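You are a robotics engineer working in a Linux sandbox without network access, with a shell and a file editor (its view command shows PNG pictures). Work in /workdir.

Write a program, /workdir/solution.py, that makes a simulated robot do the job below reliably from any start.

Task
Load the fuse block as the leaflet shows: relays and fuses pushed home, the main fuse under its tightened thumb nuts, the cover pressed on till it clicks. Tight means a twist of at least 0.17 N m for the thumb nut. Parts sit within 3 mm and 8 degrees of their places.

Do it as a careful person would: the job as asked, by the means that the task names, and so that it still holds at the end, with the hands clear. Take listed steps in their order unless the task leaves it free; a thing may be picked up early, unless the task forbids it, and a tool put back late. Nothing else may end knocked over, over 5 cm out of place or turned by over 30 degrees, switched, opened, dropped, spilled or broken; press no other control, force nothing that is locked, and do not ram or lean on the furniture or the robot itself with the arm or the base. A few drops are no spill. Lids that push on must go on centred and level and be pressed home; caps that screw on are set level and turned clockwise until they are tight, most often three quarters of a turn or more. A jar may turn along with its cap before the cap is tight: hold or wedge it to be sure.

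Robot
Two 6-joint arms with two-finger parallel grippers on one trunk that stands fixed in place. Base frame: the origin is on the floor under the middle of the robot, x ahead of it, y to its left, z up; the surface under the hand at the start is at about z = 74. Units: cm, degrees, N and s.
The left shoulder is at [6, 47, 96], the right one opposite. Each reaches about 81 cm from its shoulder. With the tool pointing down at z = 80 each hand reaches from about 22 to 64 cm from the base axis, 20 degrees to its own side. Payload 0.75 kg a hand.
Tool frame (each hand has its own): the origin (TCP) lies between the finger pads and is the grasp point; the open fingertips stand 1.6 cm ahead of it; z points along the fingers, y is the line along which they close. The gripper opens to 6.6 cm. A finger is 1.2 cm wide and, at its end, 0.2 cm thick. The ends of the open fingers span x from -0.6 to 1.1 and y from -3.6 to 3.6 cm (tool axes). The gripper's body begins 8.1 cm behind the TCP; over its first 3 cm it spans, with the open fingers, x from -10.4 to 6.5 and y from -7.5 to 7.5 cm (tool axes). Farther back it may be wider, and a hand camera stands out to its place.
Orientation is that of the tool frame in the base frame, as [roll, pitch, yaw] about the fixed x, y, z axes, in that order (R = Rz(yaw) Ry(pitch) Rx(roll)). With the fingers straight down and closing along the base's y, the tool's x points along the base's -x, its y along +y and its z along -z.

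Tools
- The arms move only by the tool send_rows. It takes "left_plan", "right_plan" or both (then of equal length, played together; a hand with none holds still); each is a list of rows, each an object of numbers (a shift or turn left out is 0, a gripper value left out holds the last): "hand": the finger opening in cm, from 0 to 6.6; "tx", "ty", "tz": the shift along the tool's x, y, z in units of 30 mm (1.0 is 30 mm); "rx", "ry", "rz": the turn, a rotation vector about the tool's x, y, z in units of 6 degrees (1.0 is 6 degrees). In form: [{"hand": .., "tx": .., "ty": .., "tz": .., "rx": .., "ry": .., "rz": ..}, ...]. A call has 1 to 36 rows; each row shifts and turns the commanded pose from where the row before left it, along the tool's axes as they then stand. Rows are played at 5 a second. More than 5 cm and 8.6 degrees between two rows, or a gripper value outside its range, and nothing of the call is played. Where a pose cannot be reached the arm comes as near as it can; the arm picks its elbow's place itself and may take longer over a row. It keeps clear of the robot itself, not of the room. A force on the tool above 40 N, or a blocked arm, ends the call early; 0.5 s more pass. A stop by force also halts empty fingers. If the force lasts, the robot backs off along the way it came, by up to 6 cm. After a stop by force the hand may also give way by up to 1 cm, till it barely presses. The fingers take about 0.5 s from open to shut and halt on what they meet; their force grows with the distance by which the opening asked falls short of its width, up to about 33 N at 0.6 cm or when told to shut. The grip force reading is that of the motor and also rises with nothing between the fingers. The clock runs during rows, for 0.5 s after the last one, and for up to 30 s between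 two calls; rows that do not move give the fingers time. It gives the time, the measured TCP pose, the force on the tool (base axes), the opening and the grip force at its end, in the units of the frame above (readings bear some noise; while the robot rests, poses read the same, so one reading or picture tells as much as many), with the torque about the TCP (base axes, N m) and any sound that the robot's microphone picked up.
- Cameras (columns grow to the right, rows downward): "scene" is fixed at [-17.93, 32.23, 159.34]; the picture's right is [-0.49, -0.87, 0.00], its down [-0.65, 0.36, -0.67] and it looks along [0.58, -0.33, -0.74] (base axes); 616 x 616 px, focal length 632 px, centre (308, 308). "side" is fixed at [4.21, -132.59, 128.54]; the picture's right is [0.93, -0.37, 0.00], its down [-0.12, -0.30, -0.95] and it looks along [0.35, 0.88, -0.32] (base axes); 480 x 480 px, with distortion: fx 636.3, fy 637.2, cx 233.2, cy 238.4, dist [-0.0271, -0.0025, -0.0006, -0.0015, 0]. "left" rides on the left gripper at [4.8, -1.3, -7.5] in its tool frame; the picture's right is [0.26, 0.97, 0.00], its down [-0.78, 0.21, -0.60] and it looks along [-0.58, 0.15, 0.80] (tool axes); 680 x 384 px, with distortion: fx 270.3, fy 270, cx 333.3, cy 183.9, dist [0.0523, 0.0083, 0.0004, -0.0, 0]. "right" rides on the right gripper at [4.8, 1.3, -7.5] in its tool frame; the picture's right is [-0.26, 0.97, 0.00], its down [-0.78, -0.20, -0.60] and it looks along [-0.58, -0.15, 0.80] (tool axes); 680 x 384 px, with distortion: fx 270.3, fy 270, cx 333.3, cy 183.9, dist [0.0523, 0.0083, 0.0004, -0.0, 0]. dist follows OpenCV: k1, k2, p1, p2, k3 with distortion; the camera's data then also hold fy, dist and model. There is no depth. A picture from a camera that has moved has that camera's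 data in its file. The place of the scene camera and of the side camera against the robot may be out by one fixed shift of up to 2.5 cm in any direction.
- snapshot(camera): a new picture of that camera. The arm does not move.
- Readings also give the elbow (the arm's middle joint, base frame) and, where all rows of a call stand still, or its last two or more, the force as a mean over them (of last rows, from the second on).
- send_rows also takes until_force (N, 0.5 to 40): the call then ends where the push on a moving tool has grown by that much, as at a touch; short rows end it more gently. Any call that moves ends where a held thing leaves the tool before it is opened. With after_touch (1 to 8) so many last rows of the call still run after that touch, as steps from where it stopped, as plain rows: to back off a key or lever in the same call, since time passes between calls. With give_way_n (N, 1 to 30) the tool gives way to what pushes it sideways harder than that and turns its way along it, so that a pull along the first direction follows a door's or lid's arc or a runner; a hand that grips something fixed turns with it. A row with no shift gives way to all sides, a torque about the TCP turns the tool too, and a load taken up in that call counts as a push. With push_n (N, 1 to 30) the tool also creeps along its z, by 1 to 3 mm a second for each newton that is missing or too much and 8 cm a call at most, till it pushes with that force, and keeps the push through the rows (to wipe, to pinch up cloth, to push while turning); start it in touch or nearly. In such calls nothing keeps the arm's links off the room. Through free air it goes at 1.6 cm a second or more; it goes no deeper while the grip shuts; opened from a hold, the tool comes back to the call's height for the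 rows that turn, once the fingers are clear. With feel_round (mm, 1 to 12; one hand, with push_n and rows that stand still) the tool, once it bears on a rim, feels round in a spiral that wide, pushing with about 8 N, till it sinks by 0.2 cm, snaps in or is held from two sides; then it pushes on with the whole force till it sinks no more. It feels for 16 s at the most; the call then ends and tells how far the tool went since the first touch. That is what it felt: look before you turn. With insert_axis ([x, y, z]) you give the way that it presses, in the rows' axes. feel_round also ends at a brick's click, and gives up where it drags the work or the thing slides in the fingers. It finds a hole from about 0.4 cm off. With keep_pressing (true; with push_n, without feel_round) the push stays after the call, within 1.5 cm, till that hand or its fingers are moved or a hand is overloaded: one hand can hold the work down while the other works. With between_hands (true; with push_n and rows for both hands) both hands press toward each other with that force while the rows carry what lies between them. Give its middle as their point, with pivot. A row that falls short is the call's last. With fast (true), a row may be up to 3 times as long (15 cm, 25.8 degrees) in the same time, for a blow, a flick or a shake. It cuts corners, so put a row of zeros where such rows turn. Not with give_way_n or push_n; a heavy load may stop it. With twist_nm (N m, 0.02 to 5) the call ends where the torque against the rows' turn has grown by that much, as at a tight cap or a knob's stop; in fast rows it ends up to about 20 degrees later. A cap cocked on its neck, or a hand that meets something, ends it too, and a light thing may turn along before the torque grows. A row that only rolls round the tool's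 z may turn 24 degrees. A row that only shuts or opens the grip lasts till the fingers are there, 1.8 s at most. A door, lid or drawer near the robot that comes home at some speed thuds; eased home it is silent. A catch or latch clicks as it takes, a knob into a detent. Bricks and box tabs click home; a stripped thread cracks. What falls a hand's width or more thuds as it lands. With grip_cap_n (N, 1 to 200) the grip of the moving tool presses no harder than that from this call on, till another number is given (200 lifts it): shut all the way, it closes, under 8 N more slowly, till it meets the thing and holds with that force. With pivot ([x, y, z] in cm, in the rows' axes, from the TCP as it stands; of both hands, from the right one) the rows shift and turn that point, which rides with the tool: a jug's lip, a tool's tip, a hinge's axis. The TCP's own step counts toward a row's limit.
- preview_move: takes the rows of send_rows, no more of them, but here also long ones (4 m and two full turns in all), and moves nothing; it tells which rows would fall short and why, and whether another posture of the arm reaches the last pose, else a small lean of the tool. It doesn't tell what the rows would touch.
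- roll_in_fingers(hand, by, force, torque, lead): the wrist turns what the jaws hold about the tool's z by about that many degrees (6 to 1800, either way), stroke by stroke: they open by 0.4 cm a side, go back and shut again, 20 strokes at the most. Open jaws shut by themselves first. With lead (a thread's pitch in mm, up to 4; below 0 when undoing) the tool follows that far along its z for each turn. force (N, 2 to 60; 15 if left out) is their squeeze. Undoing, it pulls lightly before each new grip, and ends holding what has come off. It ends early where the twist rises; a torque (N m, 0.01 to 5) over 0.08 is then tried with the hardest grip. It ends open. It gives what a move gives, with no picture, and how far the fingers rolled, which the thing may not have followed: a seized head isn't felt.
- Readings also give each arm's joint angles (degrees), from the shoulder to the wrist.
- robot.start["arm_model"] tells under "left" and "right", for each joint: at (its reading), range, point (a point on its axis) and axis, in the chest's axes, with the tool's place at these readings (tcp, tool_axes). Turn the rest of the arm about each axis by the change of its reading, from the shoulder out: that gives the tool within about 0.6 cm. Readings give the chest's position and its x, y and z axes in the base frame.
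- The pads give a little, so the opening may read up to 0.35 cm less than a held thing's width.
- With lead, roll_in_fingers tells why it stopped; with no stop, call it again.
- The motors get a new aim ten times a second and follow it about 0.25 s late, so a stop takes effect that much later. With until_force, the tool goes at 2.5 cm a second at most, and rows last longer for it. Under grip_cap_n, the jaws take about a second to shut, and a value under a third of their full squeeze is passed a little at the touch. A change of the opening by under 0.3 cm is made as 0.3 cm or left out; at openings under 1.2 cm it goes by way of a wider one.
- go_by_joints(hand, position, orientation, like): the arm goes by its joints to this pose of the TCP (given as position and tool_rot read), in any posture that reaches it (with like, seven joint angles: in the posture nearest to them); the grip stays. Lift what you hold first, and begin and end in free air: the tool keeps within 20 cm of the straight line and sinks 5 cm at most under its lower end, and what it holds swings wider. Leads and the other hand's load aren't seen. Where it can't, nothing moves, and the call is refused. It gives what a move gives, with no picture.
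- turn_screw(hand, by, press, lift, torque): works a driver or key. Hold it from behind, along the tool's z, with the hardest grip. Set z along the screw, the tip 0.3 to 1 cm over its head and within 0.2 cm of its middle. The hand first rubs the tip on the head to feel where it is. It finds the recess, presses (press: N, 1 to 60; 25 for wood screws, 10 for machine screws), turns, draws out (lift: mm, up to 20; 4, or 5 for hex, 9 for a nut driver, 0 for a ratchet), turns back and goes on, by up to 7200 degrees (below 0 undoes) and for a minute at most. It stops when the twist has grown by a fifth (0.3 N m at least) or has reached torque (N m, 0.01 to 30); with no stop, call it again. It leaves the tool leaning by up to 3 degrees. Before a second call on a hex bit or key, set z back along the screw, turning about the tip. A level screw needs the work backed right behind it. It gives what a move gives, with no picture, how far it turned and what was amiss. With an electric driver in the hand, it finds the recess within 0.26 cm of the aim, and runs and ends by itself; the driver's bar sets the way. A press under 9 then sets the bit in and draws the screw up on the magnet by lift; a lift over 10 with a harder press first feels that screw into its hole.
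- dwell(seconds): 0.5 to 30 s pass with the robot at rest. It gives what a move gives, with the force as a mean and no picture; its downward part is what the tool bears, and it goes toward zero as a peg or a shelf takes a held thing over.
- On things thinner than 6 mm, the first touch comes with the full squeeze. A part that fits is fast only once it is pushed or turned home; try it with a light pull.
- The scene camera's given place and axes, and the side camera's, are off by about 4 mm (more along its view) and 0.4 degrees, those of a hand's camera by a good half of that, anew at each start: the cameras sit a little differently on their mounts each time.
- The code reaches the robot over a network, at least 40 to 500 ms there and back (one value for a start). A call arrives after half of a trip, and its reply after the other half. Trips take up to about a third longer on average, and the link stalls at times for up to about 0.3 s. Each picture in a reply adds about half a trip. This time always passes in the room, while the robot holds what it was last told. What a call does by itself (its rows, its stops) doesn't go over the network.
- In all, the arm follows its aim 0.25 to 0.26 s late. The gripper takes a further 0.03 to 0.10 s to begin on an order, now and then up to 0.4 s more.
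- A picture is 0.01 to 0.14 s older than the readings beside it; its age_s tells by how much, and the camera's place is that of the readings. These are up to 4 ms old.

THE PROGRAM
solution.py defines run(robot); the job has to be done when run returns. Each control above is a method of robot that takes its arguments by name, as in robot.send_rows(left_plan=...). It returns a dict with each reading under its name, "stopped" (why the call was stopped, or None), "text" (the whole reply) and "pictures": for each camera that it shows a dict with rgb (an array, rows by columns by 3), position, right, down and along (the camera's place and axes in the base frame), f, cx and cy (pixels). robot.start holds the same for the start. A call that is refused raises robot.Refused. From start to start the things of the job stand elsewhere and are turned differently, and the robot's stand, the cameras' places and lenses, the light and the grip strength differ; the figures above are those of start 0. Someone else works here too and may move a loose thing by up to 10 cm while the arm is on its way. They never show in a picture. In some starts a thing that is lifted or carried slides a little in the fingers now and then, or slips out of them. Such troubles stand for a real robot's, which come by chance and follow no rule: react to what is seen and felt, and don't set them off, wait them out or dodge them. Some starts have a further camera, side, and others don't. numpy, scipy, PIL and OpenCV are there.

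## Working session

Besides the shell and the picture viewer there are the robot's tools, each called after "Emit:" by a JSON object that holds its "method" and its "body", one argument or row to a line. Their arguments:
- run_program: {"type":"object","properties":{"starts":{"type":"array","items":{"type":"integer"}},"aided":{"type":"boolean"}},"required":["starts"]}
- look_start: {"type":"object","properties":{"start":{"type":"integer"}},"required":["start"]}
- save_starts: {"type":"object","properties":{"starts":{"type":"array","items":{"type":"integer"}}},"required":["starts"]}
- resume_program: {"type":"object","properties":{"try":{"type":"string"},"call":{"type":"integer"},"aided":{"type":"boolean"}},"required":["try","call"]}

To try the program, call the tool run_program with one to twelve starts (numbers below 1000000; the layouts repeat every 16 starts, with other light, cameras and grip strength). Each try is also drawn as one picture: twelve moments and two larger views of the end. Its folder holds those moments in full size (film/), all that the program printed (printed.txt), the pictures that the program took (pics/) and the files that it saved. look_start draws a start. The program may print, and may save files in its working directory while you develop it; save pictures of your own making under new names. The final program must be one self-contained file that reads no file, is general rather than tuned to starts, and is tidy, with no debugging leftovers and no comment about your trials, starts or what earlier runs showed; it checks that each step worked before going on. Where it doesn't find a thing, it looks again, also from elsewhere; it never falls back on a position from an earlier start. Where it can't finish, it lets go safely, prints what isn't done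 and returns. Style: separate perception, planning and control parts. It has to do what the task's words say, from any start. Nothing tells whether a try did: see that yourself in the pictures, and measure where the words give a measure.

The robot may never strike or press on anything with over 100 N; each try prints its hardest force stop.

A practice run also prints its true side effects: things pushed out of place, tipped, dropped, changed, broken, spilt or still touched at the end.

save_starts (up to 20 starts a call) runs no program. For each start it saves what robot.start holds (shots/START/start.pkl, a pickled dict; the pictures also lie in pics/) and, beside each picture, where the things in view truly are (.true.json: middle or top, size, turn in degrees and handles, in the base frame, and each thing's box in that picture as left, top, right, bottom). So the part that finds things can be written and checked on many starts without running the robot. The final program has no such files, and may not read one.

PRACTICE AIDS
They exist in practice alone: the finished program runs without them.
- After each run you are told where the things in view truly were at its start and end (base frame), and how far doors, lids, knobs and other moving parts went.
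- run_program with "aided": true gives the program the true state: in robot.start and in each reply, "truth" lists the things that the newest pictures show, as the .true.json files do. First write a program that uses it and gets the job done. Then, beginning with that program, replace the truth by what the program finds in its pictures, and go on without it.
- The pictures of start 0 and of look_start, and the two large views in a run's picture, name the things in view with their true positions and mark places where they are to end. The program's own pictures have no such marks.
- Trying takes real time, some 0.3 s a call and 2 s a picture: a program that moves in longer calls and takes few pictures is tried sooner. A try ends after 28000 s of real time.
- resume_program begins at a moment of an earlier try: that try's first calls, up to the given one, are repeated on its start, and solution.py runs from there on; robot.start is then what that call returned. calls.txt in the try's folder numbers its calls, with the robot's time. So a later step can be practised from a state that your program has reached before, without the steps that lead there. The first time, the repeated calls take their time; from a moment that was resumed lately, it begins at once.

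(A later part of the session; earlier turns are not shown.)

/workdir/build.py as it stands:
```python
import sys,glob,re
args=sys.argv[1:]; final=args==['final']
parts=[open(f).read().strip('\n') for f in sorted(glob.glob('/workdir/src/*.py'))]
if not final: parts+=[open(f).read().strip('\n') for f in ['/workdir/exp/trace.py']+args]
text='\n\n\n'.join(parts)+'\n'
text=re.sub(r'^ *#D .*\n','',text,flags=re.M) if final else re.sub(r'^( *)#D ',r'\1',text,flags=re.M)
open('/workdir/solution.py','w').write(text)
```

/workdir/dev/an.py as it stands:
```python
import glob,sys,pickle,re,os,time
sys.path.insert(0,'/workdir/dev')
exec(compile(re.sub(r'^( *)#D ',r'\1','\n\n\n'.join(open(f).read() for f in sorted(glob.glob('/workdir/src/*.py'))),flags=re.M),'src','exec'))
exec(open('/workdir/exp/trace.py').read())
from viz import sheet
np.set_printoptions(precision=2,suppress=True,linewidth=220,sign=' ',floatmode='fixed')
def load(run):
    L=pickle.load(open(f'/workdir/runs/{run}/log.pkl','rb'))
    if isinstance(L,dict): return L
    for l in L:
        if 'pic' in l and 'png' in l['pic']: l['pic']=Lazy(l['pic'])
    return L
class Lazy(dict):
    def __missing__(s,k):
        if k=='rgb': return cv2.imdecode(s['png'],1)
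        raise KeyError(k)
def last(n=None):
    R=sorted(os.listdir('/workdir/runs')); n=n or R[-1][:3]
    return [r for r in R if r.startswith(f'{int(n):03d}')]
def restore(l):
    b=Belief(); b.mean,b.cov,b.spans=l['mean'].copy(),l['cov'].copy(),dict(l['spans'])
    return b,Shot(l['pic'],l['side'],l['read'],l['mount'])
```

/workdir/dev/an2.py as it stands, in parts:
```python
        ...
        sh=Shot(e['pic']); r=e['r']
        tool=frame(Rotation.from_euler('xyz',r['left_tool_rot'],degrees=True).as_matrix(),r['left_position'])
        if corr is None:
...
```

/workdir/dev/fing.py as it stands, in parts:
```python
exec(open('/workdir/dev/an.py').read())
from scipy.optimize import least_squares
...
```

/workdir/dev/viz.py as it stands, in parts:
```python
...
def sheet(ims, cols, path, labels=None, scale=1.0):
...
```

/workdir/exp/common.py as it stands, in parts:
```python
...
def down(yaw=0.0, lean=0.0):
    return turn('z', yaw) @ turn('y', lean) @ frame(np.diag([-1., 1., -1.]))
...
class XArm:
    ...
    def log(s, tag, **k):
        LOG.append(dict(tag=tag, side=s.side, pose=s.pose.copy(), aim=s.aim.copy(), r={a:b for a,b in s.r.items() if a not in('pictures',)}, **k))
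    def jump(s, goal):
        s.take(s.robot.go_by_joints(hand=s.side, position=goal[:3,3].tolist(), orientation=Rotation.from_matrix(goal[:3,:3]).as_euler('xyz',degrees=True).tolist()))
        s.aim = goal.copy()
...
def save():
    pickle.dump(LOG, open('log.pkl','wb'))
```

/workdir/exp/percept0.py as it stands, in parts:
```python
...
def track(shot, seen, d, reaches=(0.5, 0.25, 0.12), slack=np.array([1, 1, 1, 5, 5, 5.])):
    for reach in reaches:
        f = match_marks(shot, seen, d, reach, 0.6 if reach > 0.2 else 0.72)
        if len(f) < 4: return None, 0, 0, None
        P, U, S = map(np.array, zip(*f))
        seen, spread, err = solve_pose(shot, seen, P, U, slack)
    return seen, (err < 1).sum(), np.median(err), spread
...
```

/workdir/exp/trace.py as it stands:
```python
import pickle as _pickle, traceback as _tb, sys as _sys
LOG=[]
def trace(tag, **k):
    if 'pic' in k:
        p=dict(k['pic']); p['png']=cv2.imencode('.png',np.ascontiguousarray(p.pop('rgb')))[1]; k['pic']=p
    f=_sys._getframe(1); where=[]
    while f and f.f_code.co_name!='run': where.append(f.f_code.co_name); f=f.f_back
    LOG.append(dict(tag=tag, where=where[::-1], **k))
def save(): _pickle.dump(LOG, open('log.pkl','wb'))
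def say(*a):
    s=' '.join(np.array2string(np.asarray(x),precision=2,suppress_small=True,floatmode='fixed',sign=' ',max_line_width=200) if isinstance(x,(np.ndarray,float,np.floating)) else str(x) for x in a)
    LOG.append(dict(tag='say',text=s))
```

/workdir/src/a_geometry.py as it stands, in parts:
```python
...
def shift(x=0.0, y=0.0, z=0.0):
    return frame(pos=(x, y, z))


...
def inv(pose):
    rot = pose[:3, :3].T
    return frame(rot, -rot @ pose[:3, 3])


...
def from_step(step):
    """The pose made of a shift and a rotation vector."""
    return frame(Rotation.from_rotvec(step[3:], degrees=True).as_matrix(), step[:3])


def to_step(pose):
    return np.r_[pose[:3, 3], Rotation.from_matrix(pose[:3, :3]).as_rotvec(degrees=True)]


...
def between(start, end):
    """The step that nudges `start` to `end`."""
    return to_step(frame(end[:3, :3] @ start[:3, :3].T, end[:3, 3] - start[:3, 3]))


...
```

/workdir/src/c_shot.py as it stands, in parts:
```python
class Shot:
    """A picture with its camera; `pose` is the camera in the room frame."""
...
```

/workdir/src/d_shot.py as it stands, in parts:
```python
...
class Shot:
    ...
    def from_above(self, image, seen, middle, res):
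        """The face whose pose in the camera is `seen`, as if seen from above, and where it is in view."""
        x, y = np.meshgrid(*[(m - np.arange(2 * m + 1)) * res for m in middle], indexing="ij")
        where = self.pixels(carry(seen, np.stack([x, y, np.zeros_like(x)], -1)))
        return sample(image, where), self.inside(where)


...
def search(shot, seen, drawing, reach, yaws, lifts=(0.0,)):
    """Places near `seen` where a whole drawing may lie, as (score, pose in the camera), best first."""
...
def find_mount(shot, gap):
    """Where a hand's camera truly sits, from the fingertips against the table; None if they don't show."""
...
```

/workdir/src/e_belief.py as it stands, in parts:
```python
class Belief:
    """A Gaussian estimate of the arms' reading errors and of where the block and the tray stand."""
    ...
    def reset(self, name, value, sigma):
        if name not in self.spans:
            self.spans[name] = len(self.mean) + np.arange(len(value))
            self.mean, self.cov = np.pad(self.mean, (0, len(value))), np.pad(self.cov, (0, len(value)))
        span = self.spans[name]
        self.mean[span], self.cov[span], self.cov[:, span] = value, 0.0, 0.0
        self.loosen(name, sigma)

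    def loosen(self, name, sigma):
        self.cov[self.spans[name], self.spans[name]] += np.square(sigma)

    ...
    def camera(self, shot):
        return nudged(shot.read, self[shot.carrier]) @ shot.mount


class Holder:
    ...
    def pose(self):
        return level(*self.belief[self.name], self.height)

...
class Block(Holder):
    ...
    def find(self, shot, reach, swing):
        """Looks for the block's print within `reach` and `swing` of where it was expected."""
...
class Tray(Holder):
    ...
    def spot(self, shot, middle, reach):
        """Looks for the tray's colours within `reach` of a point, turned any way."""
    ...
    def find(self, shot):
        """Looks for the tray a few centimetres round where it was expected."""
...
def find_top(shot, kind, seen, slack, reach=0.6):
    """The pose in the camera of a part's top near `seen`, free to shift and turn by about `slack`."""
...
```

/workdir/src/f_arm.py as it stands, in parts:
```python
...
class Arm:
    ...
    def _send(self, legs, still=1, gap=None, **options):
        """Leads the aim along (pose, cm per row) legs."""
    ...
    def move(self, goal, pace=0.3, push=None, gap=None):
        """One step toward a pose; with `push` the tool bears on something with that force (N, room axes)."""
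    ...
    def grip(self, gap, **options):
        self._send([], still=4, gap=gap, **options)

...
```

View /workdir/start0/pics/000_scene.png

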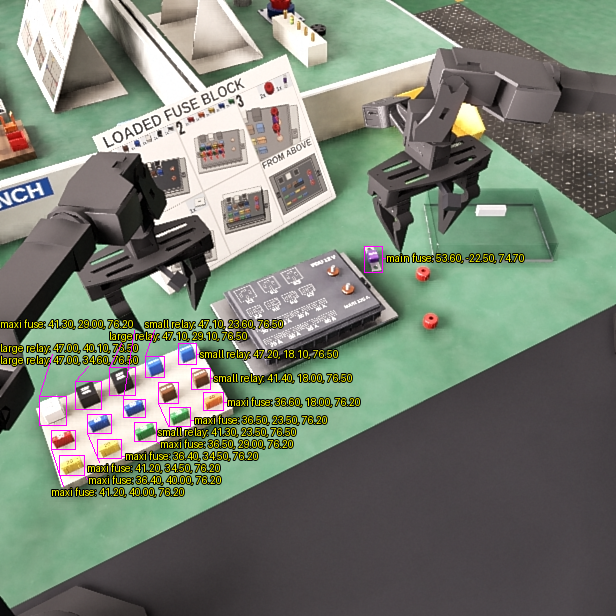

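```bash
cd /workdir && rm src/c_shot.py && mkdir -p old/exp0 && mv exp/common.py exp/percept0.py exp/e[1-4].py old/exp0/ && cat > exp/f1.py <<'EOF'
GRIP = {LARGE: -0.2, SMALL: -0.2, FUSE: 0.1}
def sounds(arm):
    return [l for l in arm.reply['text'].split('\n') if 'sound' in l or 'click' in l or 'felt' in l or 'feel' in l]
class Job:
    def __init__(s, robot):
        s.robot=robot; s.belief=Belief()
        s.left, s.right = Arm(robot,'left',s.belief), Arm(robot,'right',s.belief)
        s.block, s.tray = Block(s.belief), Tray(s.belief)
    def survey(s):
        s.right.jump(shift(28,-42,102) @ down()); s.left.jump(shift(28,42,102) @ down())
        s.belief.reset('scene',np.zeros(6),[1.5,1.5,1.5,.5,.5,.5])
        pic=s.robot.snapshot(camera='scene')['pictures']['scene']; trace('scene',pic=pic)
        if not s.tray.spot(Shot(pic,'scene'),(44,29),16): say('tray not spotted'); s.belief.reset('tray',[44,29,0],[6,3,15])
        L=s.left
        L.move(shift(32,6,88)@down(90,30),3)
        m=find_mount(L.look(),L.gap); say('mount',m is not None and m[:3,3])
        if m is not None: L.mount=m
        s.belief.reset('block',[47.8,-4,0],[1,1,2])
        L.move(shift(46,2,92)@down(90,30),3)
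        say('block',s.block.find(L.look(),4,9),s.belief['block'],s.belief['left'])
        L.move(shift(z=16)@s.tray.pose@down(90,30),3)
        say('tray',s.tray.find(L.look()),s.belief['tray'],s.belief['left'])
    def take(s,arm,hole,lean):
        shape=hole.kind.shape; grasp=shift(0,0.4,GRIP[shape])@down(90,lean)
        over=lambda h: s.tray.pose@shift(z=h)@hole.top@grasp
        arm.move(over(10),3,gap=2*shape.half[0]+1.6)
        s.belief.loosen('tray',[.1,.1,.5]); ok=[s.tray.find(arm.look())]
        for h in (5,2.4):
            arm.move(over(h),0.6); ok.append(s.tray.track(arm.look()))
        arm.move(over(0),0.3); ok.append(s.tray.track(arm.look()))
        e=between(over(0),arm.pose)
        arm.grip(0); s.tray.filled.remove(hole); s.belief.loosen('tray',[.03,.03,.1])
        shot=arm.look(); ok.append(s.tray.track(shot))
        held=inv(arm.pose)@s.tray.pose@hole.top
        say('take',hole.name,ok,e,'gap',arm.gap,'held',to_step(grasp@held))
        arm.move(shift(z=2.5)@arm.pose,0.4); arm.move(shift(z=7)@arm.pose,1.5)
        step=to_step(grasp@held); step[[0,4,5]]=0
        held=inv(grasp)@from_step(step)
        trace('held0',held=held,grasp=grasp,name=hole.name)
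        return s.inhand(arm,arm.look(),hole.kind,held,np.array([.1,.15,.15,.4,.5,1.5]))
    def inhand(s,arm,shot,kind,held,slack=np.array([.05,.1,.1,.3,.3,1.])):
        seen=find_top(shot,kind,inv(arm.mount)@held,slack)
        if seen is None: say('no top'); return held
        new=arm.mount@seen; trace('inhand',held=new,change=to_step(inv(held)@new))
        return new
    def plug(s,arm,socket,held,mode):
        kind=socket.kind; B=kind.shape.blades
        def over(h,dx=0,dy=0): return s.block.pose@shift(dx,dy,h)@socket.top@inv(held)
        def look(tag):
            shot=arm.look(); ok=s.block.track(shot)
            seen=find_top(shot,kind,inv(arm.mount)@held,np.array([.05,.1,.1,.3,.3,1.]))
            now=held if seen is None else arm.mount@seen
            top=inv(s.block.pose@socket.top)@arm.pose@now
            tip=to_step(top@shift(z=-kind.shape.body-B)@shift(z=0)); tip[2]+=kind.shape.body
            say(' ',tag,int(ok),int(seen is not None),'tip',tip,'slip',to_step(inv(held)@now)[:3],'F',arm.force,sounds(arm),arm.reply['stopped'] or '')
            return tip,now
        arm.move(over(B+8),3)
        arm.move(over(B+4),1); ok=s.block.find(arm.look(),1.5,3)
        arm.move(over(B+1.8),0.5); _,held=look('1.8')
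        arm.move(over(B+0.8),0.3); look('0.8')
        arm.move(over(B+0.3),0.2); tip,_=look('0.3')
        if mode=='feel':
            axis=(arm.pose[:3,:3].T@(0,0,-1)).tolist()
            arm._send([],still=3,push_n=20,feel_round=3,insert_axis=axis); arm.aim=arm.read
            say(arm.reply['text'][:600].replace('\n',' | '))
            tip,_=look('felt')
        else:
            for dx,dy in ((0,0),(0,.1),(0,-.1),(.1,0),(-.1,0)):
                arm.move(over(B-0.3,dx,dy),0.1,push=np.zeros(3)); tip,_=look(f'down {dx} {dy}')
                arm.move(over(B-0.5,dx,dy),0.1,push=np.array([0,0,-5.])); tip,_=look('5N')
                if tip[2]<-0.25: break
                arm.move(over(B+0.8),0.3,push=np.zeros(3)); look('up')
                arm.move(over(B+0.3),0.2); look('0.3')
            else: return False
            for f in (5,10,15,20,25,30):
                arm.move(over(-0.1),0.2,push=np.array([0,0,-1.*f])); tip,_=look(f'{f}N')
        arm.move(arm.pose,0.3,push=np.zeros(3)); look('relaxed')
        return True
    def release(s,arm,socket):
        arm.grip(2*socket.kind.shape.half[0]+1.0)
        arm.move(shift(z=3)@arm.pose,0.5); arm.move(shift(z=3)@arm.pose,1)
        shot=arm.look(); s.block.track(shot)
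        cam=s.belief.camera(shot); seen=find_top(shot,socket.kind,inv(cam)@s.block.pose@socket.top,np.array([.3,.3,.6,1,1,3]))
        say('  left',None if seen is None else to_step(inv(s.block.pose@socket.top)@cam@seen))
        arm.move(shift(z=4)@arm.pose,2)
def go(robot):
    j=Job(robot); j.survey()
    mode='feel' if int(robot.start['left_position'][0]*100)%2 else 'own'
    print(mode)
    for socket in (RELAY_SOCKETS[0],RELAY_SOCKETS[3],RELAY_SOCKETS[4],FUSE_SOCKETS[0],FUSE_SOCKETS[1]):
        hole=next(h for h in j.tray.filled if h.kind is socket.kind)
        held=j.take(j.left,hole,30)
        say('PLUG',socket.name,mode)
        j.plug(j.left,socket,held,mode); j.release(j.left,socket)
def run(robot):
    try: go(robot)
    finally: save()
EOF
python3 - <<'EOF'
import pickle
for i in range(16):
    s=pickle.load(open(f'/workdir/shots/{i}/start.pkl','rb')); print(i,int(s['left_position'][0]*100)%2,end='; ')
EOF
python3 build.py exp/f1.py && python3 -c "import solution"
```

```text
0 1; 1 1; 2 0; 3 0; 4 0; 5 1; 6 1; 7 0; 8 1; 9 1; 10 0; 11 1; 12 0; 13 1; 14 0; 15 1; 
```

Emit:
{"method": "run_program", "body": {
  "starts": [0,1,3,10]
}}

```text
start 0: the program ran to its end; ended at 306 s after 164 calls; force stops 0; side effects: none; picture: runs/011_start0/film.png
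truly, at the start (base frame, cm): main fuse middle [53.6, -22.5, 74.7], turned -109.0 degrees; large relay middle [47.0, 34.6, 76.5], turned 91.0 degrees; large relay middle [47.0, 40.1, 76.5], turned 91.0 degrees; large relay middle [47.1, 29.1, 76.5], turned 91.0 degrees; small relay middle [47.1, 23.6, 76.5], turned 91.0 degrees; small relay middle [41.4, 18.0, 76.5], turned 91.0 degrees; small relay middle [41.3, 23.5, 76.5], turned 91.0 degrees; small relay middle [47.2, 18.1, 76.5], turned 91.0 degrees; maxi fuse middle [36.5, 29.0, 76.2], turned 91.0 degrees; maxi fuse middle [41.2, 34.5, 76.2], turned 91.0 degrees; maxi fuse middle [36.4, 40.0, 76.2], turned 91.0 degrees; maxi fuse middle [36.6, 18.0, 76.2], turned 91.0 degrees; maxi fuse middle [36.4, 34.5, 76.2], turned 91.0 degrees; maxi fuse middle [41.2, 40.0, 76.2], turned 91.0 degrees; maxi fuse middle [36.5, 23.5, 76.2], turned 91.0 degrees; maxi fuse middle [41.3, 29.0, 76.2], turned 91.0 degrees
truly, at the end (base frame, cm): main fuse middle [53.6, -22.5, 74.7], turned -109.0 degrees; large relay middle [54.2, 4.6, 80.3], turned 83.0 degrees; large relay middle [47.0, 40.1, 76.5], turned 91.0 degrees; large relay middle [47.1, 29.1, 76.5], turned 91.0 degrees; small relay middle [49.1, 4.9, 80.0], turned 90.0 degrees; small relay middle [41.5, 18.0, 76.5], turned 91.0 degrees; small relay middle [48.9, 1.4, 79.6], turned 89.0 degrees; small relay middle [47.3, 18.1, 76.5], turned 91.0 degrees; maxi fuse middle [45.1, 4.8, 79.0], turned 90.0 degrees; maxi fuse middle [45.1, 1.4, 79.0], turned 90.0 degrees; maxi fuse middle [36.4, 40.0, 76.2], turned 91.0 degrees; maxi fuse middle [36.7, 18.0, 76.2], turned 91.0 degrees; maxi fuse middle [36.5, 34.5, 76.2], turned 91.0 degrees; maxi fuse middle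 [41.2, 40.0, 76.2], turned 91.0 degrees; maxi fuse middle [36.6, 23.5, 76.2], turned 91.0 degrees; maxi fuse middle [41.3, 29.0, 76.2], turned 91.0 degrees
feel

start 1: the program ran to its end; ended at 270 s after 164 calls; force stops 0; side effects: none; picture: runs/011_start1/film.png
truly, at the start (base frame, cm): main fuse middle [51.8, -22.1, 74.7], turned -61.0 degrees; large relay middle [53.3, 36.2, 76.5], turned 83.0 degrees; large relay middle [54.0, 41.7, 76.5], turned 83.0 degrees; large relay middle [52.6, 30.8, 76.5], turned 83.0 degrees; small relay middle [51.9, 25.3, 76.5], turned 83.0 degrees; small relay middle [45.5, 20.6, 76.5], turned 83.0 degrees; small relay middle [46.2, 26.0, 76.5], turned 83.0 degrees; small relay middle [51.3, 19.9, 76.5], turned 83.0 degrees; maxi fuse middle [42.1, 32.1, 76.2], turned 83.0 degrees; maxi fuse middle [47.6, 37.0, 76.2], turned 83.0 degrees; maxi fuse middle [43.5, 43.0, 76.2], turned 83.0 degrees; maxi fuse middle [40.7, 21.2, 76.2], turned 83.0 degrees; maxi fuse middle [42.8, 37.6, 76.2], turned 83.0 degrees; maxi fuse middle [48.2, 42.4, 76.2], turned 83.0 degrees; maxi fuse middle [41.4, 26.6, 76.2], turned 83.0 degrees; maxi fuse middle [46.9, 31.5, 76.2], turned 83.0 degrees
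truly, at the end (base frame, cm): main fuse middle [51.8, -22.1, 74.7], turned -61.0 degrees; large relay middle [53.4, 4.4, 79.7], turned 90.0 degrees; large relay middle [54.0, 41.7, 76.5], turned 83.0 degrees; large relay middle [52.6, 30.8, 76.5], turned 83.0 degrees; small relay middle [48.9, 4.7, 79.7], turned 90.0 degrees; small relay middle [45.5, 20.6, 76.5], turned 83.0 degrees; small relay middle [48.9, 1.3, 79.7], turned 90.0 degrees; small relay middle [51.3, 19.9, 76.5], turned 83.0 degrees; maxi fuse middle [45.1, 4.7, 79.3], turned 90.0 degrees; maxi fuse middle [45.1, 1.4, 79.1], turned 90.0 degrees; maxi fuse middle [43.5, 43.0, 76.2], turned 83.0 degrees; maxi fuse middle [40.7, 21.2, 76.2], turned 83.0 degrees; maxi fuse middle [42.8, 37.5, 76.2], turned 83.0 degrees; maxi fuse middle [48.2, 42.4, 76.2], turned 83.0 degrees; maxi fuse middle [41.4, 26.6, 76.2], turned 83.0 degrees; maxi fuse middle [46.9, 31.5, 76.2], turned 83.0 degrees
feel

start 3: the program ran to its end; ended at 314 s after 242 calls; force stops 1, the hardest at 40 N; side effects: none; picture: runs/011_start3/film.png
truly, at the start (base frame, cm): main fuse middle [42.7, -24.7, 74.7], turned -105.0 degrees; large relay middle [39.8, 31.1, 76.5], turned 92.0 degrees; large relay middle [39.6, 36.6, 76.5], turned 92.0 degrees; large relay middle [39.9, 25.6, 76.5], turned 92.0 degrees; small relay middle [40.1, 20.1, 76.5], turned 92.0 degrees; small relay middle [34.4, 14.5, 76.5], turned 92.0 degrees; small relay middle [34.3, 20.0, 76.5], turned 92.0 degrees; small relay middle [40.2, 14.6, 76.5], turned 92.0 degrees; maxi fuse middle [29.3, 25.3, 76.2], turned 92.0 degrees; maxi fuse middle [34.0, 31.0, 76.2], turned 92.0 degrees; maxi fuse middle [29.0, 36.3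, 76.2], turned 92.0 degrees; maxi fuse middle [29.6, 14.4, 76.2], turned 92.0 degrees; maxi fuse middle [29.2, 30.8, 76.2], turned 92.0 degrees; maxi fuse middle [33.8, 36.5, 76.2], turned 92.0 degrees; maxi fuse middle [29.5, 19.8, 76.2], turned 92.0 degrees; maxi fuse middle [34.1, 25.5, 76.2], turned 92.0 degrees
truly, at the end (base frame, cm): main fuse middle [42.7, -24.7, 74.7], turned -105.0 degrees; large relay middle [53.3, 4.5, 79.2], turned 90.0 degrees; large relay middle [39.6, 36.6, 76.5], turned 92.0 degrees; large relay middle [39.9, 25.6, 76.5], turned 92.0 degrees; small relay middle [48.9, 4.8, 79.3], turned 90.0 degrees; small relay middle [34.5, 14.5, 76.5], turned 92.0 degrees; small relay middle [48.9, 1.4, 79.3], turned 90.0 degrees; small relay middle [40.3, 14.6, 76.5], turned 92.0 degrees; maxi fuse middle [45.1, 4.8, 79.0], turned 90.0 degrees; maxi fuse middle [45.1, 1.4, 79.0], turned 90.0 degrees; maxi fuse middle [29.0, 36.3, 76.2], turned 92.0 degrees; maxi fuse middle [29.7, 14.3, 76.2], turned 92.0 degrees; maxi fuse middle [29.2, 30.8, 76.2], turned 92.0 degrees; maxi fuse middle [33.8, 36.5, 76.2], turned 92.0 degrees; maxi fuse middle [29.5, 19.8, 76.2], turned 92.0 degrees; maxi fuse middle [34.1, 25.5, 76.2], turned 92.0 degrees
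own

start 10: the program ran to its end; ended at 283 s after 242 calls; force stops 2, the hardest at 40 N; side effects: none; picture: runs/011_start10/film.png
truly, at the start (base frame, cm): main fuse middle [29.8, -14.4, 74.7], turned -89.0 degrees; large relay middle [47.6, 33.6, 76.5], turned 94.0 degrees; large relay middle [47.2, 39.1, 76.5], turned 94.0 degrees; large relay middle [48.0, 28.1, 76.5], turned 94.0 degrees; small relay middle [48.4, 22.6, 76.5], turned 94.0 degrees; small relay middle [43.0, 16.7, 76.5], turned 94.0 degrees; small relay middle [42.6, 22.2, 76.5], turned 94.0 degrees; small relay middle [48.8, 17.1, 76.5], turned 94.0 degrees; maxi fuse middle [37.4, 27.4, 76.2], turned 94.0 degrees; maxi fuse middle [41.8, 33.2, 76.2], turned 94.0 degrees; maxi fuse middle [36.7, 38.3, 76.2], turned 94.0 degrees; maxi fuse middle [38.2, 16.4, 76.2], turned 94.0 degrees; maxi fuse middle [37.0, 32.8, 76.2], turned 94.0 degrees; maxi fuse middle [41.5, 38.7, 76.2], turned 94.0 degrees; maxi fuse middle [37.8, 21.9, 76.2], turned 94.0 degrees; maxi fuse middle [42.2, 27.7, 76.2], turned 94.0 degrees
truly, at the end (base frame, cm): main fuse middle [29.8, -14.4, 74.7], turned -89.0 degrees; large relay middle [53.3, 4.5, 79.2], turned 90.0 degrees; large relay middle [47.2, 39.1, 76.5], turned 94.0 degrees; large relay middle [48.0, 28.1, 76.5], turned 94.0 degrees; small relay middle [48.9, 4.8, 79.3], turned 90.0 degrees; small relay middle [43.0, 16.7, 76.5], turned 94.0 degrees; small relay middle [48.9, 1.4, 79.3], turned 90.0 degrees; small relay middle [48.8, 17.1, 76.5], turned 94.0 degrees; maxi fuse middle [45.1, 4.8, 78.9], turned 90.0 degrees; maxi fuse middle [45.1, 1.4, 79.0], turned 90.0 degrees; maxi fuse middle [36.6, 38.3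, 76.2], turned 94.0 degrees; maxi fuse middle [38.2, 16.4, 76.2], turned 94.0 degrees; maxi fuse middle [37.0, 32.8, 76.2], turned 94.0 degrees; maxi fuse middle [41.4, 38.7, 76.2], turned 94.0 degrees; maxi fuse middle [37.8, 21.9, 76.2], turned 94.0 degrees; maxi fuse middle [42.2, 27.7, 76.2], turned 94.0 degrees
own
```

```bash
cd /workdir && cat > dev/says.py <<'EOF'
exec(open('/workdir/dev/an.py').read())
L=load(sys.argv[1]); pat=sys.argv[2] if len(sys.argv)>2 else ''
for l in L:
    if l['tag']=='say' and re.search(pat,l['text']): print(re.sub(r' +',' ',l['text']))
EOF
python3 dev/says.py 011_start3
```

```text
mount [ 5.39 -1.12 -7.82]
block True [47.84 -4.06 0.54] [-0.04 0.05 0.13 -1.42 -0.91 -1.63]
tray True [ 34.12 25.57 1.25] [-0.09 0.19 0.13 -1.51 -0.90 -1.91]
take black relay [True, True, True, True, True] [ 0.05 0.08 -0.03 0.20 -0.17 0.48] gap 2.68 held [ 0.04 -0.10 0.08 0.05 -0.02 -0.17]
PLUG K1 own
 1.8 1 1 tip [ 0.07 0.05 1.73 -0.11 -0.08 -0.10] slip [ 0.00 0.00 0.00] F [-4.10 3.50 2.60] [] 
 0.8 1 1 tip [ 0.14 0.03 0.92 -0.01 -0.27 0.13] slip [ 0.00 0.00 0.00] F [ 2.60 -1.90 4.10] [] 
 0.3 1 1 tip [ 0.05 0.04 0.28 -0.01 -0.23 0.10] slip [-0.00 0.00 0.00] F [ 4.10 -1.90 4.20] [] 
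 down 0 0 1 1 tip [ 0.09 -0.02 -0.04 -0.12 -0.08 0.26] slip [-0.00 -0.00 0.00] F [-19.00 14.60 6.50] [] 
 5N 1 1 tip [ 0.03 0.02 -0.45 -0.06 0.11 0.35] slip [-0.00 -0.01 0.01] F [ 2.40 0.90 11.20] [] 
 5N 1 1 tip [ 0.03 0.01 -0.60 -0.35 0.36 0.60] slip [-0.00 -0.01 0.01] F [-2.90 5.10 16.70] [] 
 10N 1 1 tip [ 0.04 -0.09 -0.69 -0.38 0.45 0.55] slip [-0.00 -0.03 0.03] F [-13.00 11.00 21.00] [] 
 15N 1 1 tip [ 0.02 -0.11 -1.05 -0.30 0.60 0.47] slip [-0.00 -0.04 0.04] F [-10.20 7.30 22.40] [] 
 20N 1 1 tip [ 0.03 -0.11 -1.05 -0.36 0.14 0.27] slip [-0.00 -0.04 0.04] F [13.00 -8.30 18.30] [] 
 25N 1 1 tip [ 0.00 -0.11 -1.07 -0.36 0.13 0.24] slip [-0.01 -0.04 0.05] F [-15.20 10.40 32.30] [] 
 30N 1 1 tip [-0.03 -0.10 -1.07 -0.36 0.35 0.21] slip [-0.02 -0.04 0.05] F [-1.70 1.30 1.30] [] stopped in row 3 (left hand): the force on the tool passed its limit at 40 N (the readings are from after the stop); the commanded pose is now the measured one
 relaxed 1 1 tip [-0.02 -0.10 -1.06 -0.25 0.27 0.18] slip [-0.02 -0.04 0.05] F [ 0.20 -0.60 -9.30] [] 
 left [ 0.01 -0.09 0.14 -0.02 0.01 0.56]
take blue relay [True, True, True, True, True] [-0.02 -0.10 0.01 -0.33 -0.08 -0.07] gap 1.43 held [ 0.10 0.03 0.06 0.24 -0.14 0.03]
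PLUG K4 own
 1.8 1 1 tip [ 0.16 -0.03 1.83 -0.24 -0.11 0.17] slip [-0.00 0.00 -0.00] F [ 2.00 -2.00 4.50] [] 
 0.8 1 1 tip [ 0.04 0.03 0.79 -0.15 -0.18 0.40] slip [-0.00 -0.00 -0.00] F [ 2.00 -2.10 3.50] [] 
 0.3 1 1 tip [-0.11 0.01 0.27 -0.05 0.11 -0.28] slip [-0.00 0.00 -0.00] F [-9.50 7.00 2.80] [] 
 down 0 0 1 1 tip [-0.01 0.01 -0.18 0.04 0.32 0.17] slip [-0.00 0.00 -0.00] F [-3.30 2.80 6.10] [] 
 5N 1 1 tip [-0.01 0.00 -0.48 0.12 0.34 0.31] slip [-0.01 -0.00 0.00] F [ 0.60 0.50 13.10] [] 
 5N 1 1 tip [ 0.01 -0.12 -0.61 -0.25 0.31 0.80] slip [-0.00 -0.02 0.03] F [-1.30 1.70 17.90] [] 
 10N 1 1 tip [ 0.01 -0.14 -0.64 -0.24 0.39 0.75] slip [-0.00 -0.03 0.04] F [-8.70 8.00 20.70] [] 
 15N 1 1 tip [ 0.02 -0.15 -0.75 -0.25 0.03 0.37] slip [-0.00 -0.03 0.04] F [ 2.70 -0.60 26.80] [] 
 20N 1 1 tip [-0.02 -0.14 -1.06 -0.15 0.12 0.41] slip [-0.01 -0.03 0.05] F [-2.90 1.80 29.40] [] 
 25N 1 1 tip [-0.03 -0.14 -1.06 -0.05 0.19 0.39] slip [-0.01 -0.03 0.06] F [ 8.40 -6.80 22.90] [] 
 30N 1 1 tip [-0.03 -0.13 -1.06 -0.05 0.18 0.45] slip [-0.01 -0.03 0.06] F [-6.80 3.60 27.30] [] 
 relaxed 1 1 tip [-0.03 -0.13 -1.05 -0.04 0.17 0.36] slip [-0.01 -0.03 0.06] F [-6.90 3.30 -3.70] [] 
 left [-0.02 -0.13 0.08 -0.02 -0.00 0.02]
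take brown relay [True, True, True, True, True] [-0.02 -0.06 0.02 -0.15 0.03 -0.02] gap 1.43 held [ 0.04 0.02 0.06 0.08 -0.09 -0.09]
PLUG K5 own
 1.8 1 1 tip [ 0.02 0.03 1.59 -0.13 0.14 0.32] slip [-0.00 0.00 0.00] F [-1.00 1.20 3.70] [] 
 0.8 1 1 tip [-0.06 0.11 0.62 0.22 0.35 -0.14] slip [-0.00 -0.00 -0.00] F [-5.90 4.20 3.90] [] 
 0.3 1 1 tip [ 0.11 0.05 0.23 0.14 0.02 0.07] slip [-0.00 0.00 -0.00] F [-4.40 4.90 4.10] [] 
 down 0 0 1 1 tip [ 0.18 -0.10 -0.02 -0.26 -0.25 0.26] slip [-0.00 -0.00 0.00] F [ 8.60 -5.80 6.00] [] 
 5N 1 1 tip [ 0.19 -0.13 -0.03 -0.74 -0.18 0.59] slip [-0.00 -0.00 0.01] F [ 8.40 -5.30 15.00] [] 
 up 1 1 tip [ 0.06 -0.05 0.87 -0.32 -0.47 0.09] slip [-0.00 -0.00 0.01] F [ 3.70 -3.10 -7.40] [] 
 0.3 1 1 tip [-0.07 -0.04 0.37 -0.14 -0.02 -0.07] slip [-0.00 -0.00 0.00] F [-14.00 12.10 2.70] [] 
 down 0 0.1 1 1 tip [ 0.08 -0.03 -0.06 -0.13 -0.20 0.35] slip [-0.00 -0.00 0.00] F [ 1.50 -1.30 5.40] [] 
 5N 1 1 tip [ 0.01 -0.03 -0.46 -0.03 -0.01 0.66] slip [ 0.00 -0.01 0.01] F [-0.40 0.80 10.30] [] 
 5N 1 1 tip [ 0.03 -0.14 -0.55 -0.14 0.19 0.94] slip [ 0.00 -0.03 0.04] F [-12.90 13.20 14.90] [] 
 10N 1 1 tip [ 0.03 -0.17 -0.65 -0.43 0.18 0.90] slip [ 0.00 -0.03 0.04] F [ 4.50 -2.00 21.10] [] 
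 15N 1 1 tip [ 0.03 -0.18 -0.66 -0.43 0.16 0.89] slip [ 0.00 -0.04 0.05] F [-1.70 3.00 25.80] [] 
 20N 1 1 tip [ 0.01 -0.18 -0.73 -0.33 0.21 0.69] slip [-0.00 -0.04 0.06] F [-14.50 14.00 29.90] [] 
 25N 1 1 tip [-0.02 -0.14 -1.09 -0.23 0.19 0.53] slip [-0.01 -0.03 0.08] F [-13.30 12.60 32.40] [] 
 30N 1 1 tip [-0.02 -0.14 -1.09 -0.24 0.19 0.53] slip [-0.01 -0.03 0.08] F [ 7.00 -6.90 27.00] [] 
 relaxed 1 1 tip [-0.03 -0.14 -1.08 -0.24 0.19 0.55] slip [-0.01 -0.03 0.09] F [-4.00 3.90 -1.70] [] 
 left [-0.01 -0.13 0.11 -0.02 -0.00 0.11]
take 30 A fuse [True, True, True, True, True] [ 0.05 -0.09 -0.02 -0.52 0.28 0.05] gap 0.78 held [-0.06 0.02 0.09 0.51 -0.10 -0.38]
PLUG 30 A own
 1.8 1 1 tip [ 0.11 -0.09 1.76 -0.20 -0.13 -0.04] slip [ 0.00 -0.00 0.01] F [ 0.10 -1.30 3.00] [] 
 0.8 1 1 tip [ 0.02 -0.01 0.88 -0.26 -0.02 0.23] slip [ 0.00 -0.00 0.01] F [ 2.70 -1.00 4.50] [] 
 0.3 1 1 tip [ 0.07 0.07 0.27 0.17 -0.09 0.44] slip [-0.00 0.00 0.01] F [-6.50 5.40 2.60] [] 
 down 0 0 1 1 tip [-0.02 0.06 -0.24 0.39 -0.08 -0.17] slip [-0.00 0.00 0.01] F [-4.10 5.30 4.50] [] 
 5N 1 1 tip [-0.03 0.05 -0.63 0.29 0.11 -0.10] slip [-0.00 0.00 0.01] F [-2.20 1.00 8.60] [] 
 5N 1 1 tip [-0.01 -0.02 -0.85 0.11 0.21 -0.03] slip [-0.00 -0.00 0.01] F [-1.70 2.80 17.60] [] 
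 10N 1 1 tip [ 0.01 -0.04 -0.92 -0.08 0.29 -0.09] slip [ 0.00 -0.00 0.01] F [-3.10 5.00 22.90] [] 
 15N 1 1 tip [-0.04 -0.01 -1.32 0.02 0.55 -0.22] slip [-0.01 -0.00 0.01] F [-2.50 3.00 24.40] [] 
 20N 1 1 tip [-0.04 -0.01 -1.32 -0.06 0.36 -0.35] slip [-0.01 -0.00 0.01] F [ 9.20 -7.90 15.90] [] 
 25N 1 1 tip [-0.04 -0.01 -1.33 -0.05 0.26 -0.37] slip [-0.01 -0.00 0.01] F [ 6.00 -5.90 21.00] [] 
 30N 1 1 tip [-0.04 -0.00 -1.33 -0.04 0.26 -0.24] slip [-0.01 -0.00 0.01] F [ 5.40 -3.50 29.00] [] 
 relaxed 1 1 tip [-0.04 0.00 -1.32 0.08 0.33 -0.50] slip [-0.01 -0.00 0.01] F [-10.90 8.40 -1.00] [] 
 left [-0.01 -0.00 0.07 0.00 -0.00 -0.08]
take 60 A fuse [True, True, True, True, True] [-0.06 -0.11 -0.03 -0.22 0.28 0.14] gap 0.78 held [ 0.09 0.10 0.05 0.11 -0.50 -0.26]
PLUG 60 A own
 1.8 1 1 tip [ 0.03 -0.02 1.73 -0.08 0.24 0.34] slip [ 0.00 0.00 0.01] F [ 1.70 -1.10 4.10] [] 
 0.8 1 1 tip [ 0.05 0.03 0.79 0.04 0.04 0.18] slip [ 0.00 -0.00 0.01] F [ 0.60 0.20 3.90] [] 
 0.3 1 1 tip [ 0.06 0.02 0.30 -0.03 -0.06 0.19] slip [ 0.00 -0.00 0.01] F [ 2.00 -1.40 4.00] [] 
 down 0 0 1 1 tip [ 0.01 -0.03 -0.14 -0.03 0.01 0.17] slip [ 0.00 -0.00 0.01] F [ 0.30 -0.10 7.20] [] 
 5N 1 1 tip [ 0.01 0.03 -0.63 -0.11 0.08 0.24] slip [ 0.00 -0.00 0.01] F [-2.00 2.10 9.00] [] 
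 5N 1 1 tip [ 0.05 -0.06 -0.81 -0.40 0.15 0.42] slip [ 0.00 -0.01 0.01] F [-7.60 9.90 16.20] [] 
 10N 1 1 tip [ 0.04 -0.06 -1.23 -0.31 0.24 0.13] slip [ 0.00 -0.01 0.02] F [-3.80 3.50 17.30] [] 
 15N 1 1 tip [ 0.03 -0.06 -1.23 -0.32 0.15 0.16] slip [ 0.00 -0.01 0.02] F [ 7.20 -6.10 16.80] [] 
 20N 1 1 tip [-0.00 -0.06 -1.24 -0.31 0.31 0.08] slip [-0.01 -0.01 0.02] F [-11.80 11.70 27.90] [] 
 25N 1 1 tip [-0.01 -0.06 -1.25 -0.31 0.31 0.04] slip [-0.01 -0.01 0.02] F [ 4.30 -4.10 23.30] [] 
 30N 1 1 tip [-0.01 -0.06 -1.25 -0.31 0.30 -0.02] slip [-0.01 -0.01 0.02] F [10.60 -9.10 28.60] [] 
 relaxed 1 1 tip [-0.02 -0.05 -1.25 -0.30 -0.06 0.01] slip [-0.01 -0.01 0.02] F [-4.30 2.90 -2.50] [] 
 left [-0.00 -0.04 0.14 0.00 0.00 0.02]
```

```bash
cd /workdir && python3 dev/says.py 011_start0 | cut -c1-420 | head -50
```

```text
mount [ 4.93 -1.01 -7.65]
block True [47.68 -4.07 -0.81] [ 0.12 0.06 0.46 -2.98 2.37 2.54]
tray True [41.26 28.98 -1.05] [ 0.18 0.11 0.39 -3.13 1.62 2.74]
take black relay [True, True, True, True, True] [-0.18 0.01 -0.09 0.10 0.13 -0.15] gap 2.67 held [ 0.08 -0.03 0.08 -0.23 0.01 -0.24]
PLUG K1 feel
 1.8 1 1 tip [-0.05 -0.02 1.52 0.01 0.05 0.18] slip [-0.00 0.00 -0.02] F [ 4.80 -3.70 3.00] [] 
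 0.8 1 1 tip [ 0.01 -0.00 0.97 -0.07 -0.03 0.50] slip [-0.00 0.00 -0.01] F [ 3.50 -2.50 3.60] [] 
 0.3 1 1 tip [ 0.07 0.08 0.33 -0.06 0.02 0.23] slip [-0.00 0.00 -0.01] F [-10.70 7.30 2.50] [] 
clock: 69.0 | left_position: [53.18, 4.65, 81.37] | left_tool_rot: [-176.3, -28.4, -94.4] | left_force: [-13.4, 9.4, 12.9] | left_mean force: [0.92, 0.07, 10.46] | left_moment: [-0.24, -0.12, 0.16] | left_finger_gap: 2.67 | left_grasp_force: 32.7 | left_joint angles: [35.1, 56.4, 0.0, 50.5, 26.5, 57.2, 110.3] | left_elbow: [29.09, 30.7, 107.59] | right_position: [27.86, -41.98, 101.68] | right_tool_rot: [-179.9, -0.7
 felt 1 1 tip [ 0.35 -0.00 -0.02 -1.76 -1.12 1.42] slip [-0.00 -0.09 0.09] F [-13.40 9.40 12.90] [] 
 relaxed 1 1 tip [ 0.36 0.02 -0.00 -1.55 -1.55 0.50] slip [-0.00 -0.09 0.09] F [-9.50 6.60 3.00] [] 
 left [ 0.31 0.19 1.11 0.01 0.05 0.38]
take blue relay [True, True, True, True, True] [ 0.14 0.12 -0.26 0.27 0.22 -0.04] gap 1.43 held [-0.11 0.03 0.24 -0.06 0.05 0.16]
PLUG K4 feel
 1.8 1 1 tip [ 0.12 0.10 1.57 -0.03 -0.04 0.24] slip [-0.00 0.00 -0.01] F [ 3.10 -1.90 4.20] [] 
 0.8 1 1 tip [ 0.11 0.04 0.82 -0.00 -0.04 0.30] slip [-0.00 0.00 -0.00] F [ 2.40 -1.50 4.50] [] 
 0.3 1 1 tip [-0.02 0.01 0.32 -0.23 -0.14 -0.28] slip [-0.00 -0.00 -0.00] F [ 1.30 -0.30 4.80] [] 
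clock: 125.7 | left_position: [48.25, 4.86, 80.73] | left_tool_rot: [-175.6, -31.4, -95.0] | left_force: [2.5, -1.7, 2.4] | left_mean force: [2.62, -0.99, 12.07] | left_moment: [0.09, -0.24, 0.05] | left_finger_gap: 1.46 | left_grasp_force: 33.2 | left_joint angles: [37.3, 47.0, 0.0, 71.7, 34.4, 44.9, 102.2] | left_elbow: [26.69, 31.3, 112.11] | right_position: [27.86, -42.01, 101.72] | right_tool_rot: [-179.9, -0.6,
 felt 1 1 tip [ 0.08 -0.39 -0.62 -4.36 -1.72 1.55] slip [ 0.04 -0.17 0.07] F [ 2.50 -1.70 2.40] [] stopped in row 3 (left hand): it sank and bears again, or is held from two sides; the commanded pose is now the measured one
 relaxed 1 1 tip [ 0.04 -0.35 -0.49 -3.87 -1.44 1.56] slip [ 0.03 -0.16 0.07] F [ -0.50 0.30 -10.80] [] 
 left [ 0.05 -0.10 0.72 -0.01 -0.00 0.51]
take brown relay [True, True, True, True, True] [ 0.18 0.01 0.03 0.04 -0.45 0.20] gap 1.46 held [-0.12 -0.03 0.07 -0.05 0.38 -0.29]
PLUG K5 feel
 1.8 1 1 tip [ 0.00 0.03 1.83 -0.14 0.29 0.13] slip [-0.00 0.00 0.01] F [ 4.10 -2.30 3.90] [] 
 0.8 1 1 tip [ 0.11 0.02 0.73 0.03 0.09 0.27] slip [-0.00 -0.00 -0.00] F [ 2.30 -0.80 4.10] [] 
 0.3 1 1 tip [-0.00 -0.03 0.22 0.05 -0.10 0.25] slip [-0.00 -0.00 -0.00] F [ 3.40 -2.20 4.50] [] 
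clock: 189.6 | left_position: [48.4, 1.46, 80.73] | left_tool_rot: [-176.4, -28.7, -96.5] | left_force: [12.7, -16.1, 8.2] | left_mean force: [-1.18, -0.86, 10.81] | left_moment: [0.02, 0.37, -0.36] | left_finger_gap: 1.43 | left_grasp_force: 32.9 | left_joint angles: [40.3, 53.0, 0.0, 58.7, 27.7, 51.6, 110.5] | left_elbow: [27.0, 29.19, 109.29] | right_position: [27.86, -42.01, 101.72] | right_tool_rot: [-179.9, -0.
 felt 1 1 tip [ 0.02 -0.14 -0.77 -1.79 -0.92 0.01] slip [-0.02 -0.03 0.03] F [ 12.70 -16.10 8.20] [] 
 relaxed 1 1 tip [-0.02 -0.10 -0.76 -1.79 -1.10 -0.40] slip [-0.03 -0.03 0.03] F [-7.80 -0.20 2.20] [] 
 left [ 0.04 0.07 0.42 -0.16 0.00 -0.85]
take 30 A fuse [True, True, True, True, True] [-0.08 0.28 -0.20 0.36 0.22 0.08] gap 0.78 held [ 0.04 -0.34 0.22 -0.25 -0.23 -0.32]
PLUG 30 A feel
 1.8 1 1 tip [ 0.06 0.02 1.82 -0.16 0.14 0.48] slip [ 0.00 0.00 0.02] F [ 2.00 -1.50 4.80] [] 
 0.8 1 1 tip [-0.01 0.06 0.70 0.27 -0.04 0.16] slip [ 0.00 0.00 0.02] F [ 2.60 -1.60 4.90] [] 
 0.3 1 1 tip [ 0.05 0.01 0.34 0.06 -0.20 -0.10] slip [ 0.00 0.00 0.02] F [ 2.50 -1.30 4.90] [] 
clock: 241.1 | left_position: [44.58, 5.13, 80.02] | left_tool_rot: [-177.2, -27.8, -95.8] | left_force: [3.2, -2.7, 3.4] | left_mean force: [0.02, 0.98, 10.94] | left_moment: [0.16, -0.28, 0.07] | left_finger_gap: 0.78 | left_grasp_force: 32.9 | left_joint angles: [40.1, 43.6, 0.0, 78.5, 31.4, 43.4, 104.6] | left_elbow: [25.1, 30.89, 113.6] | right_position: [27.86, -42.01, 101.72] | right_tool_rot: [-179.9, -0.6, -
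 felt 1 1 tip [ 0.03 -0.08 -1.38 -1.00 -0.79 0.09] slip [ 0.01 -0.03 0.02] F [ 3.20 -2.70 3.40] [] stopped in row 3 (left hand): it sank and bears again, or is held from two sides; the commanded pose is now the measured one
 relaxed 1 1 tip [ 0.02 -0.10 -1.37 -1.28 -0.81 0.16] slip [ 0.00 -0.03 0.02] F [11.70 -3.20 -6.50] [] 
 left None
take 60 A fuse [True, True, True, True, True] [ 0.06 -0.14 -0.13 0.34 -0.01 -0.00] gap 0.78 held [-0.09 0.16 0.24 -0.22 0.11 0.01]
PLUG 60 A feel
 1.8 1 1 tip [ 0.22 0.02 1.86 -0.02 0.16 0.11] slip [ 0.00 0.00 0.02] F [ 2.50 -1.00 4.70] [] 
 0.8 1 1 tip [ 0.02 0.04 0.42 0.07 0.04 0.43] slip [ 0.00 -0.00 0.01] F [ 4.90 -3.70 2.90] [] 
 0.3 1 1 tip [-0.03 0.03 0.39 0.23 -0.01 -0.10] slip [ 0.00 -0.00 0.01] F [-11.10 10.30 2.20] [] 
clock: 295.0 | left_position: [44.68, 1.26, 80.12] | left_tool_rot: [-178.6, -28.0, -95.7] | left_force: [-6.0, 5.3, 0.3] | left_mean force: [-7.26, 8.3, 10.88] | left_moment: [-0.31, -0.3, 0.23] | left_finger_gap: 0.78 | left_grasp_force: 33.5 | left_joint angles: [42.9, 49.1, 0.0, 67.5, 28.9, 48.2, 110.9] | left_elbow: [25.52, 28.9, 111.2] | right_position: [27.86, -42.01, 101.72] | right_tool_rot: [-179.9, -0.6, -
 felt 1 1 tip [-0.00 -0.08 -1.23 -0.95 0.97 -0.51] slip [-0.00 -0.02 0.02] F [-6.00 5.30 0.30] [] stopped in row 3 (left hand): it sank and bears again, or is held from two sides; the commanded pose is now the measured one
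 relaxed 1 1 tip [-0.01 -0.08 -1.23 -0.93 0.98 -0.47] slip [-0.00 -0.02 0.02] F [ 4.00 -3.90 -3.00] [] 
 left [ 0.00 -0.02 0.13 -0.00 0.00 -0.15]
```

```bash
cd /workdir && cat > dev/v1.py <<'EOF'
exec(open('/workdir/dev/an.py').read())
ims=[]
for run in ('011_start3','011_start10'):
    L=load(run); looks=[l for l in L if l['tag']=='look' and l['where'][-2]=='release']
    for l,sock in zip(looks,(RELAY_SOCKETS[0],RELAY_SOCKETS[3],RELAY_SOCKETS[4],FUSE_SOCKETS[0],FUSE_SOCKETS[1])):
        b,sh=restore(l); blk=Block(b); blk.track(sh)
        seen=inv(b.camera(sh))@blk.pose@sock.top
        res=0.015; m=np.array([130,130]); v,_=sh.from_above(sh.rgb,seen,m,res); v=np.clip(v,0,255).astype(np.uint8).copy()
        hx,hy=np.array(sock.kind.shape.half)/res
        cv2.rectangle(v,(int(130-hy),int(130-hx)),(int(130+hy),int(130+hx)),(255,0,0),1)
        ims.append(v)
    print([l['text'] for l in L if l['tag']=='say' and 'left' in l['text']])
sheet(ims,5,'/tmp/a.png')
EOF
python3 dev/v1.py; python3 dev/says.py 011_start10 "down|5N" | grep -v "15N\|25N" | cut -c1-70
```

```text
['  30N 1 1 tip [-0.03 -0.10 -1.07 -0.36  0.35  0.21] slip [-0.02 -0.04  0.05] F [-1.70  1.30  1.30] [] stopped in row 3 (left hand): the force on the tool passed its limit at 40 N (the readings are from after the stop); the commanded pose is now the measured one', '  left [ 0.01 -0.09  0.14 -0.02  0.01  0.56]', '  left [-0.02 -0.13  0.08 -0.02 -0.00  0.02]', '  left [-0.01 -0.13  0.11 -0.02 -0.00  0.11]', '  left [-0.01 -0.00  0.07  0.00 -0.00 -0.08]', '  left [-0.00 -0.04  0.14  0.00  0.00  0.02]']
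['  30N 1 1 tip [-0.03 -0.03 -1.08 -0.46  0.50  0.16] slip [-0.00 -0.01  0.01] F [14.30 -8.50  2.70] [] stopped in row 3 (left hand): the force on the tool passed its limit at 40 N (the readings are from after the stop); the commanded pose is now the measured one', '  left [ 0.02 -0.01  0.10 -0.05 -0.01  0.03]', '  left [-0.01 -0.02  0.06 -0.01  0.00 -0.03]', '  30N 1 1 tip [-0.03 -0.08 -1.08  0.06  0.09  0.73] slip [-0.01 -0.02  0.04] F [-3.20  2.10 -1.00] [] stopped in row 5 (left hand): the force on the tool passed its limit at 40 N (the readings are from after the stop); the commanded pose is now the measured one', '  left [-0.00 -0.09  0.06 -0.01 -0.00  0.15]', '  left [-0.00  0.02  0.10 -0.00  0.00 -0.22]', '  left [ 0.01 -0.03  0.14  0.00  0.00  0.05]']
 down 0 0 1 1 tip [ 0.15 -0.09 0.01 -0.41 -0.33 -0.09] slip [ 0.00 -0.
 5N 1 1 tip [ 0.16 -0.10 0.01 -0.60 -0.17 0.02] slip [-0.00 -0.00 0.00
 down 0 0.1 1 1 tip [-0.03 -0.00 -0.46 -0.35 0.51 0.29] slip [ 0.00 -0
 5N 1 1 tip [-0.03 -0.00 -0.50 -0.24 0.27 0.22] slip [ 0.00 -0.00 0.01
 5N 1 1 tip [-0.02 -0.01 -1.06 -0.57 0.71 0.49] slip [ 0.00 -0.01 0.01
 down 0 0 1 1 tip [-0.03 0.02 -0.17 0.29 0.40 -0.14] slip [-0.00 0.00 
 5N 1 1 tip [-0.03 0.02 -0.44 -0.02 0.13 0.10] slip [-0.00 0.00 -0.00]
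 5N 1 1 tip [-0.03 0.01 -0.62 -0.14 0.39 0.38] slip [-0.00 -0.00 -0.00
 down 0 0 1 1 tip [-0.02 0.01 -0.20 0.14 0.30 0.02] slip [-0.00 -0.00 
 5N 1 1 tip [-0.02 0.02 -0.52 0.14 0.20 0.15] slip [-0.00 -0.00 -0.00]
 5N 1 1 tip [-0.01 -0.02 -0.63 0.23 0.29 0.51] slip [-0.00 -0.01 0.01]
 down 0 0 1 1 tip [-0.00 0.02 -0.06 0.00 0.06 0.09] slip [ 0.00 -0.00 
 5N 1 1 tip [-0.04 0.02 -0.61 0.21 0.17 0.17] slip [ 0.00 0.00 0.01] F
 5N 1 1 tip [-0.03 -0.01 -0.88 0.01 0.36 0.15] slip [-0.00 -0.00 0.01]
 down 0 0 1 1 tip [-0.00 0.04 -0.18 0.25 0.12 0.13] slip [ 0.00 -0.00 
 5N 1 1 tip [ 0.00 0.00 -0.61 -0.08 0.02 0.14] slip [ 0.00 -0.00 0.01]
 5N 1 1 tip [ 0.04 -0.04 -0.72 -0.29 0.19 0.35] slip [ 0.01 -0.00 0.01
```

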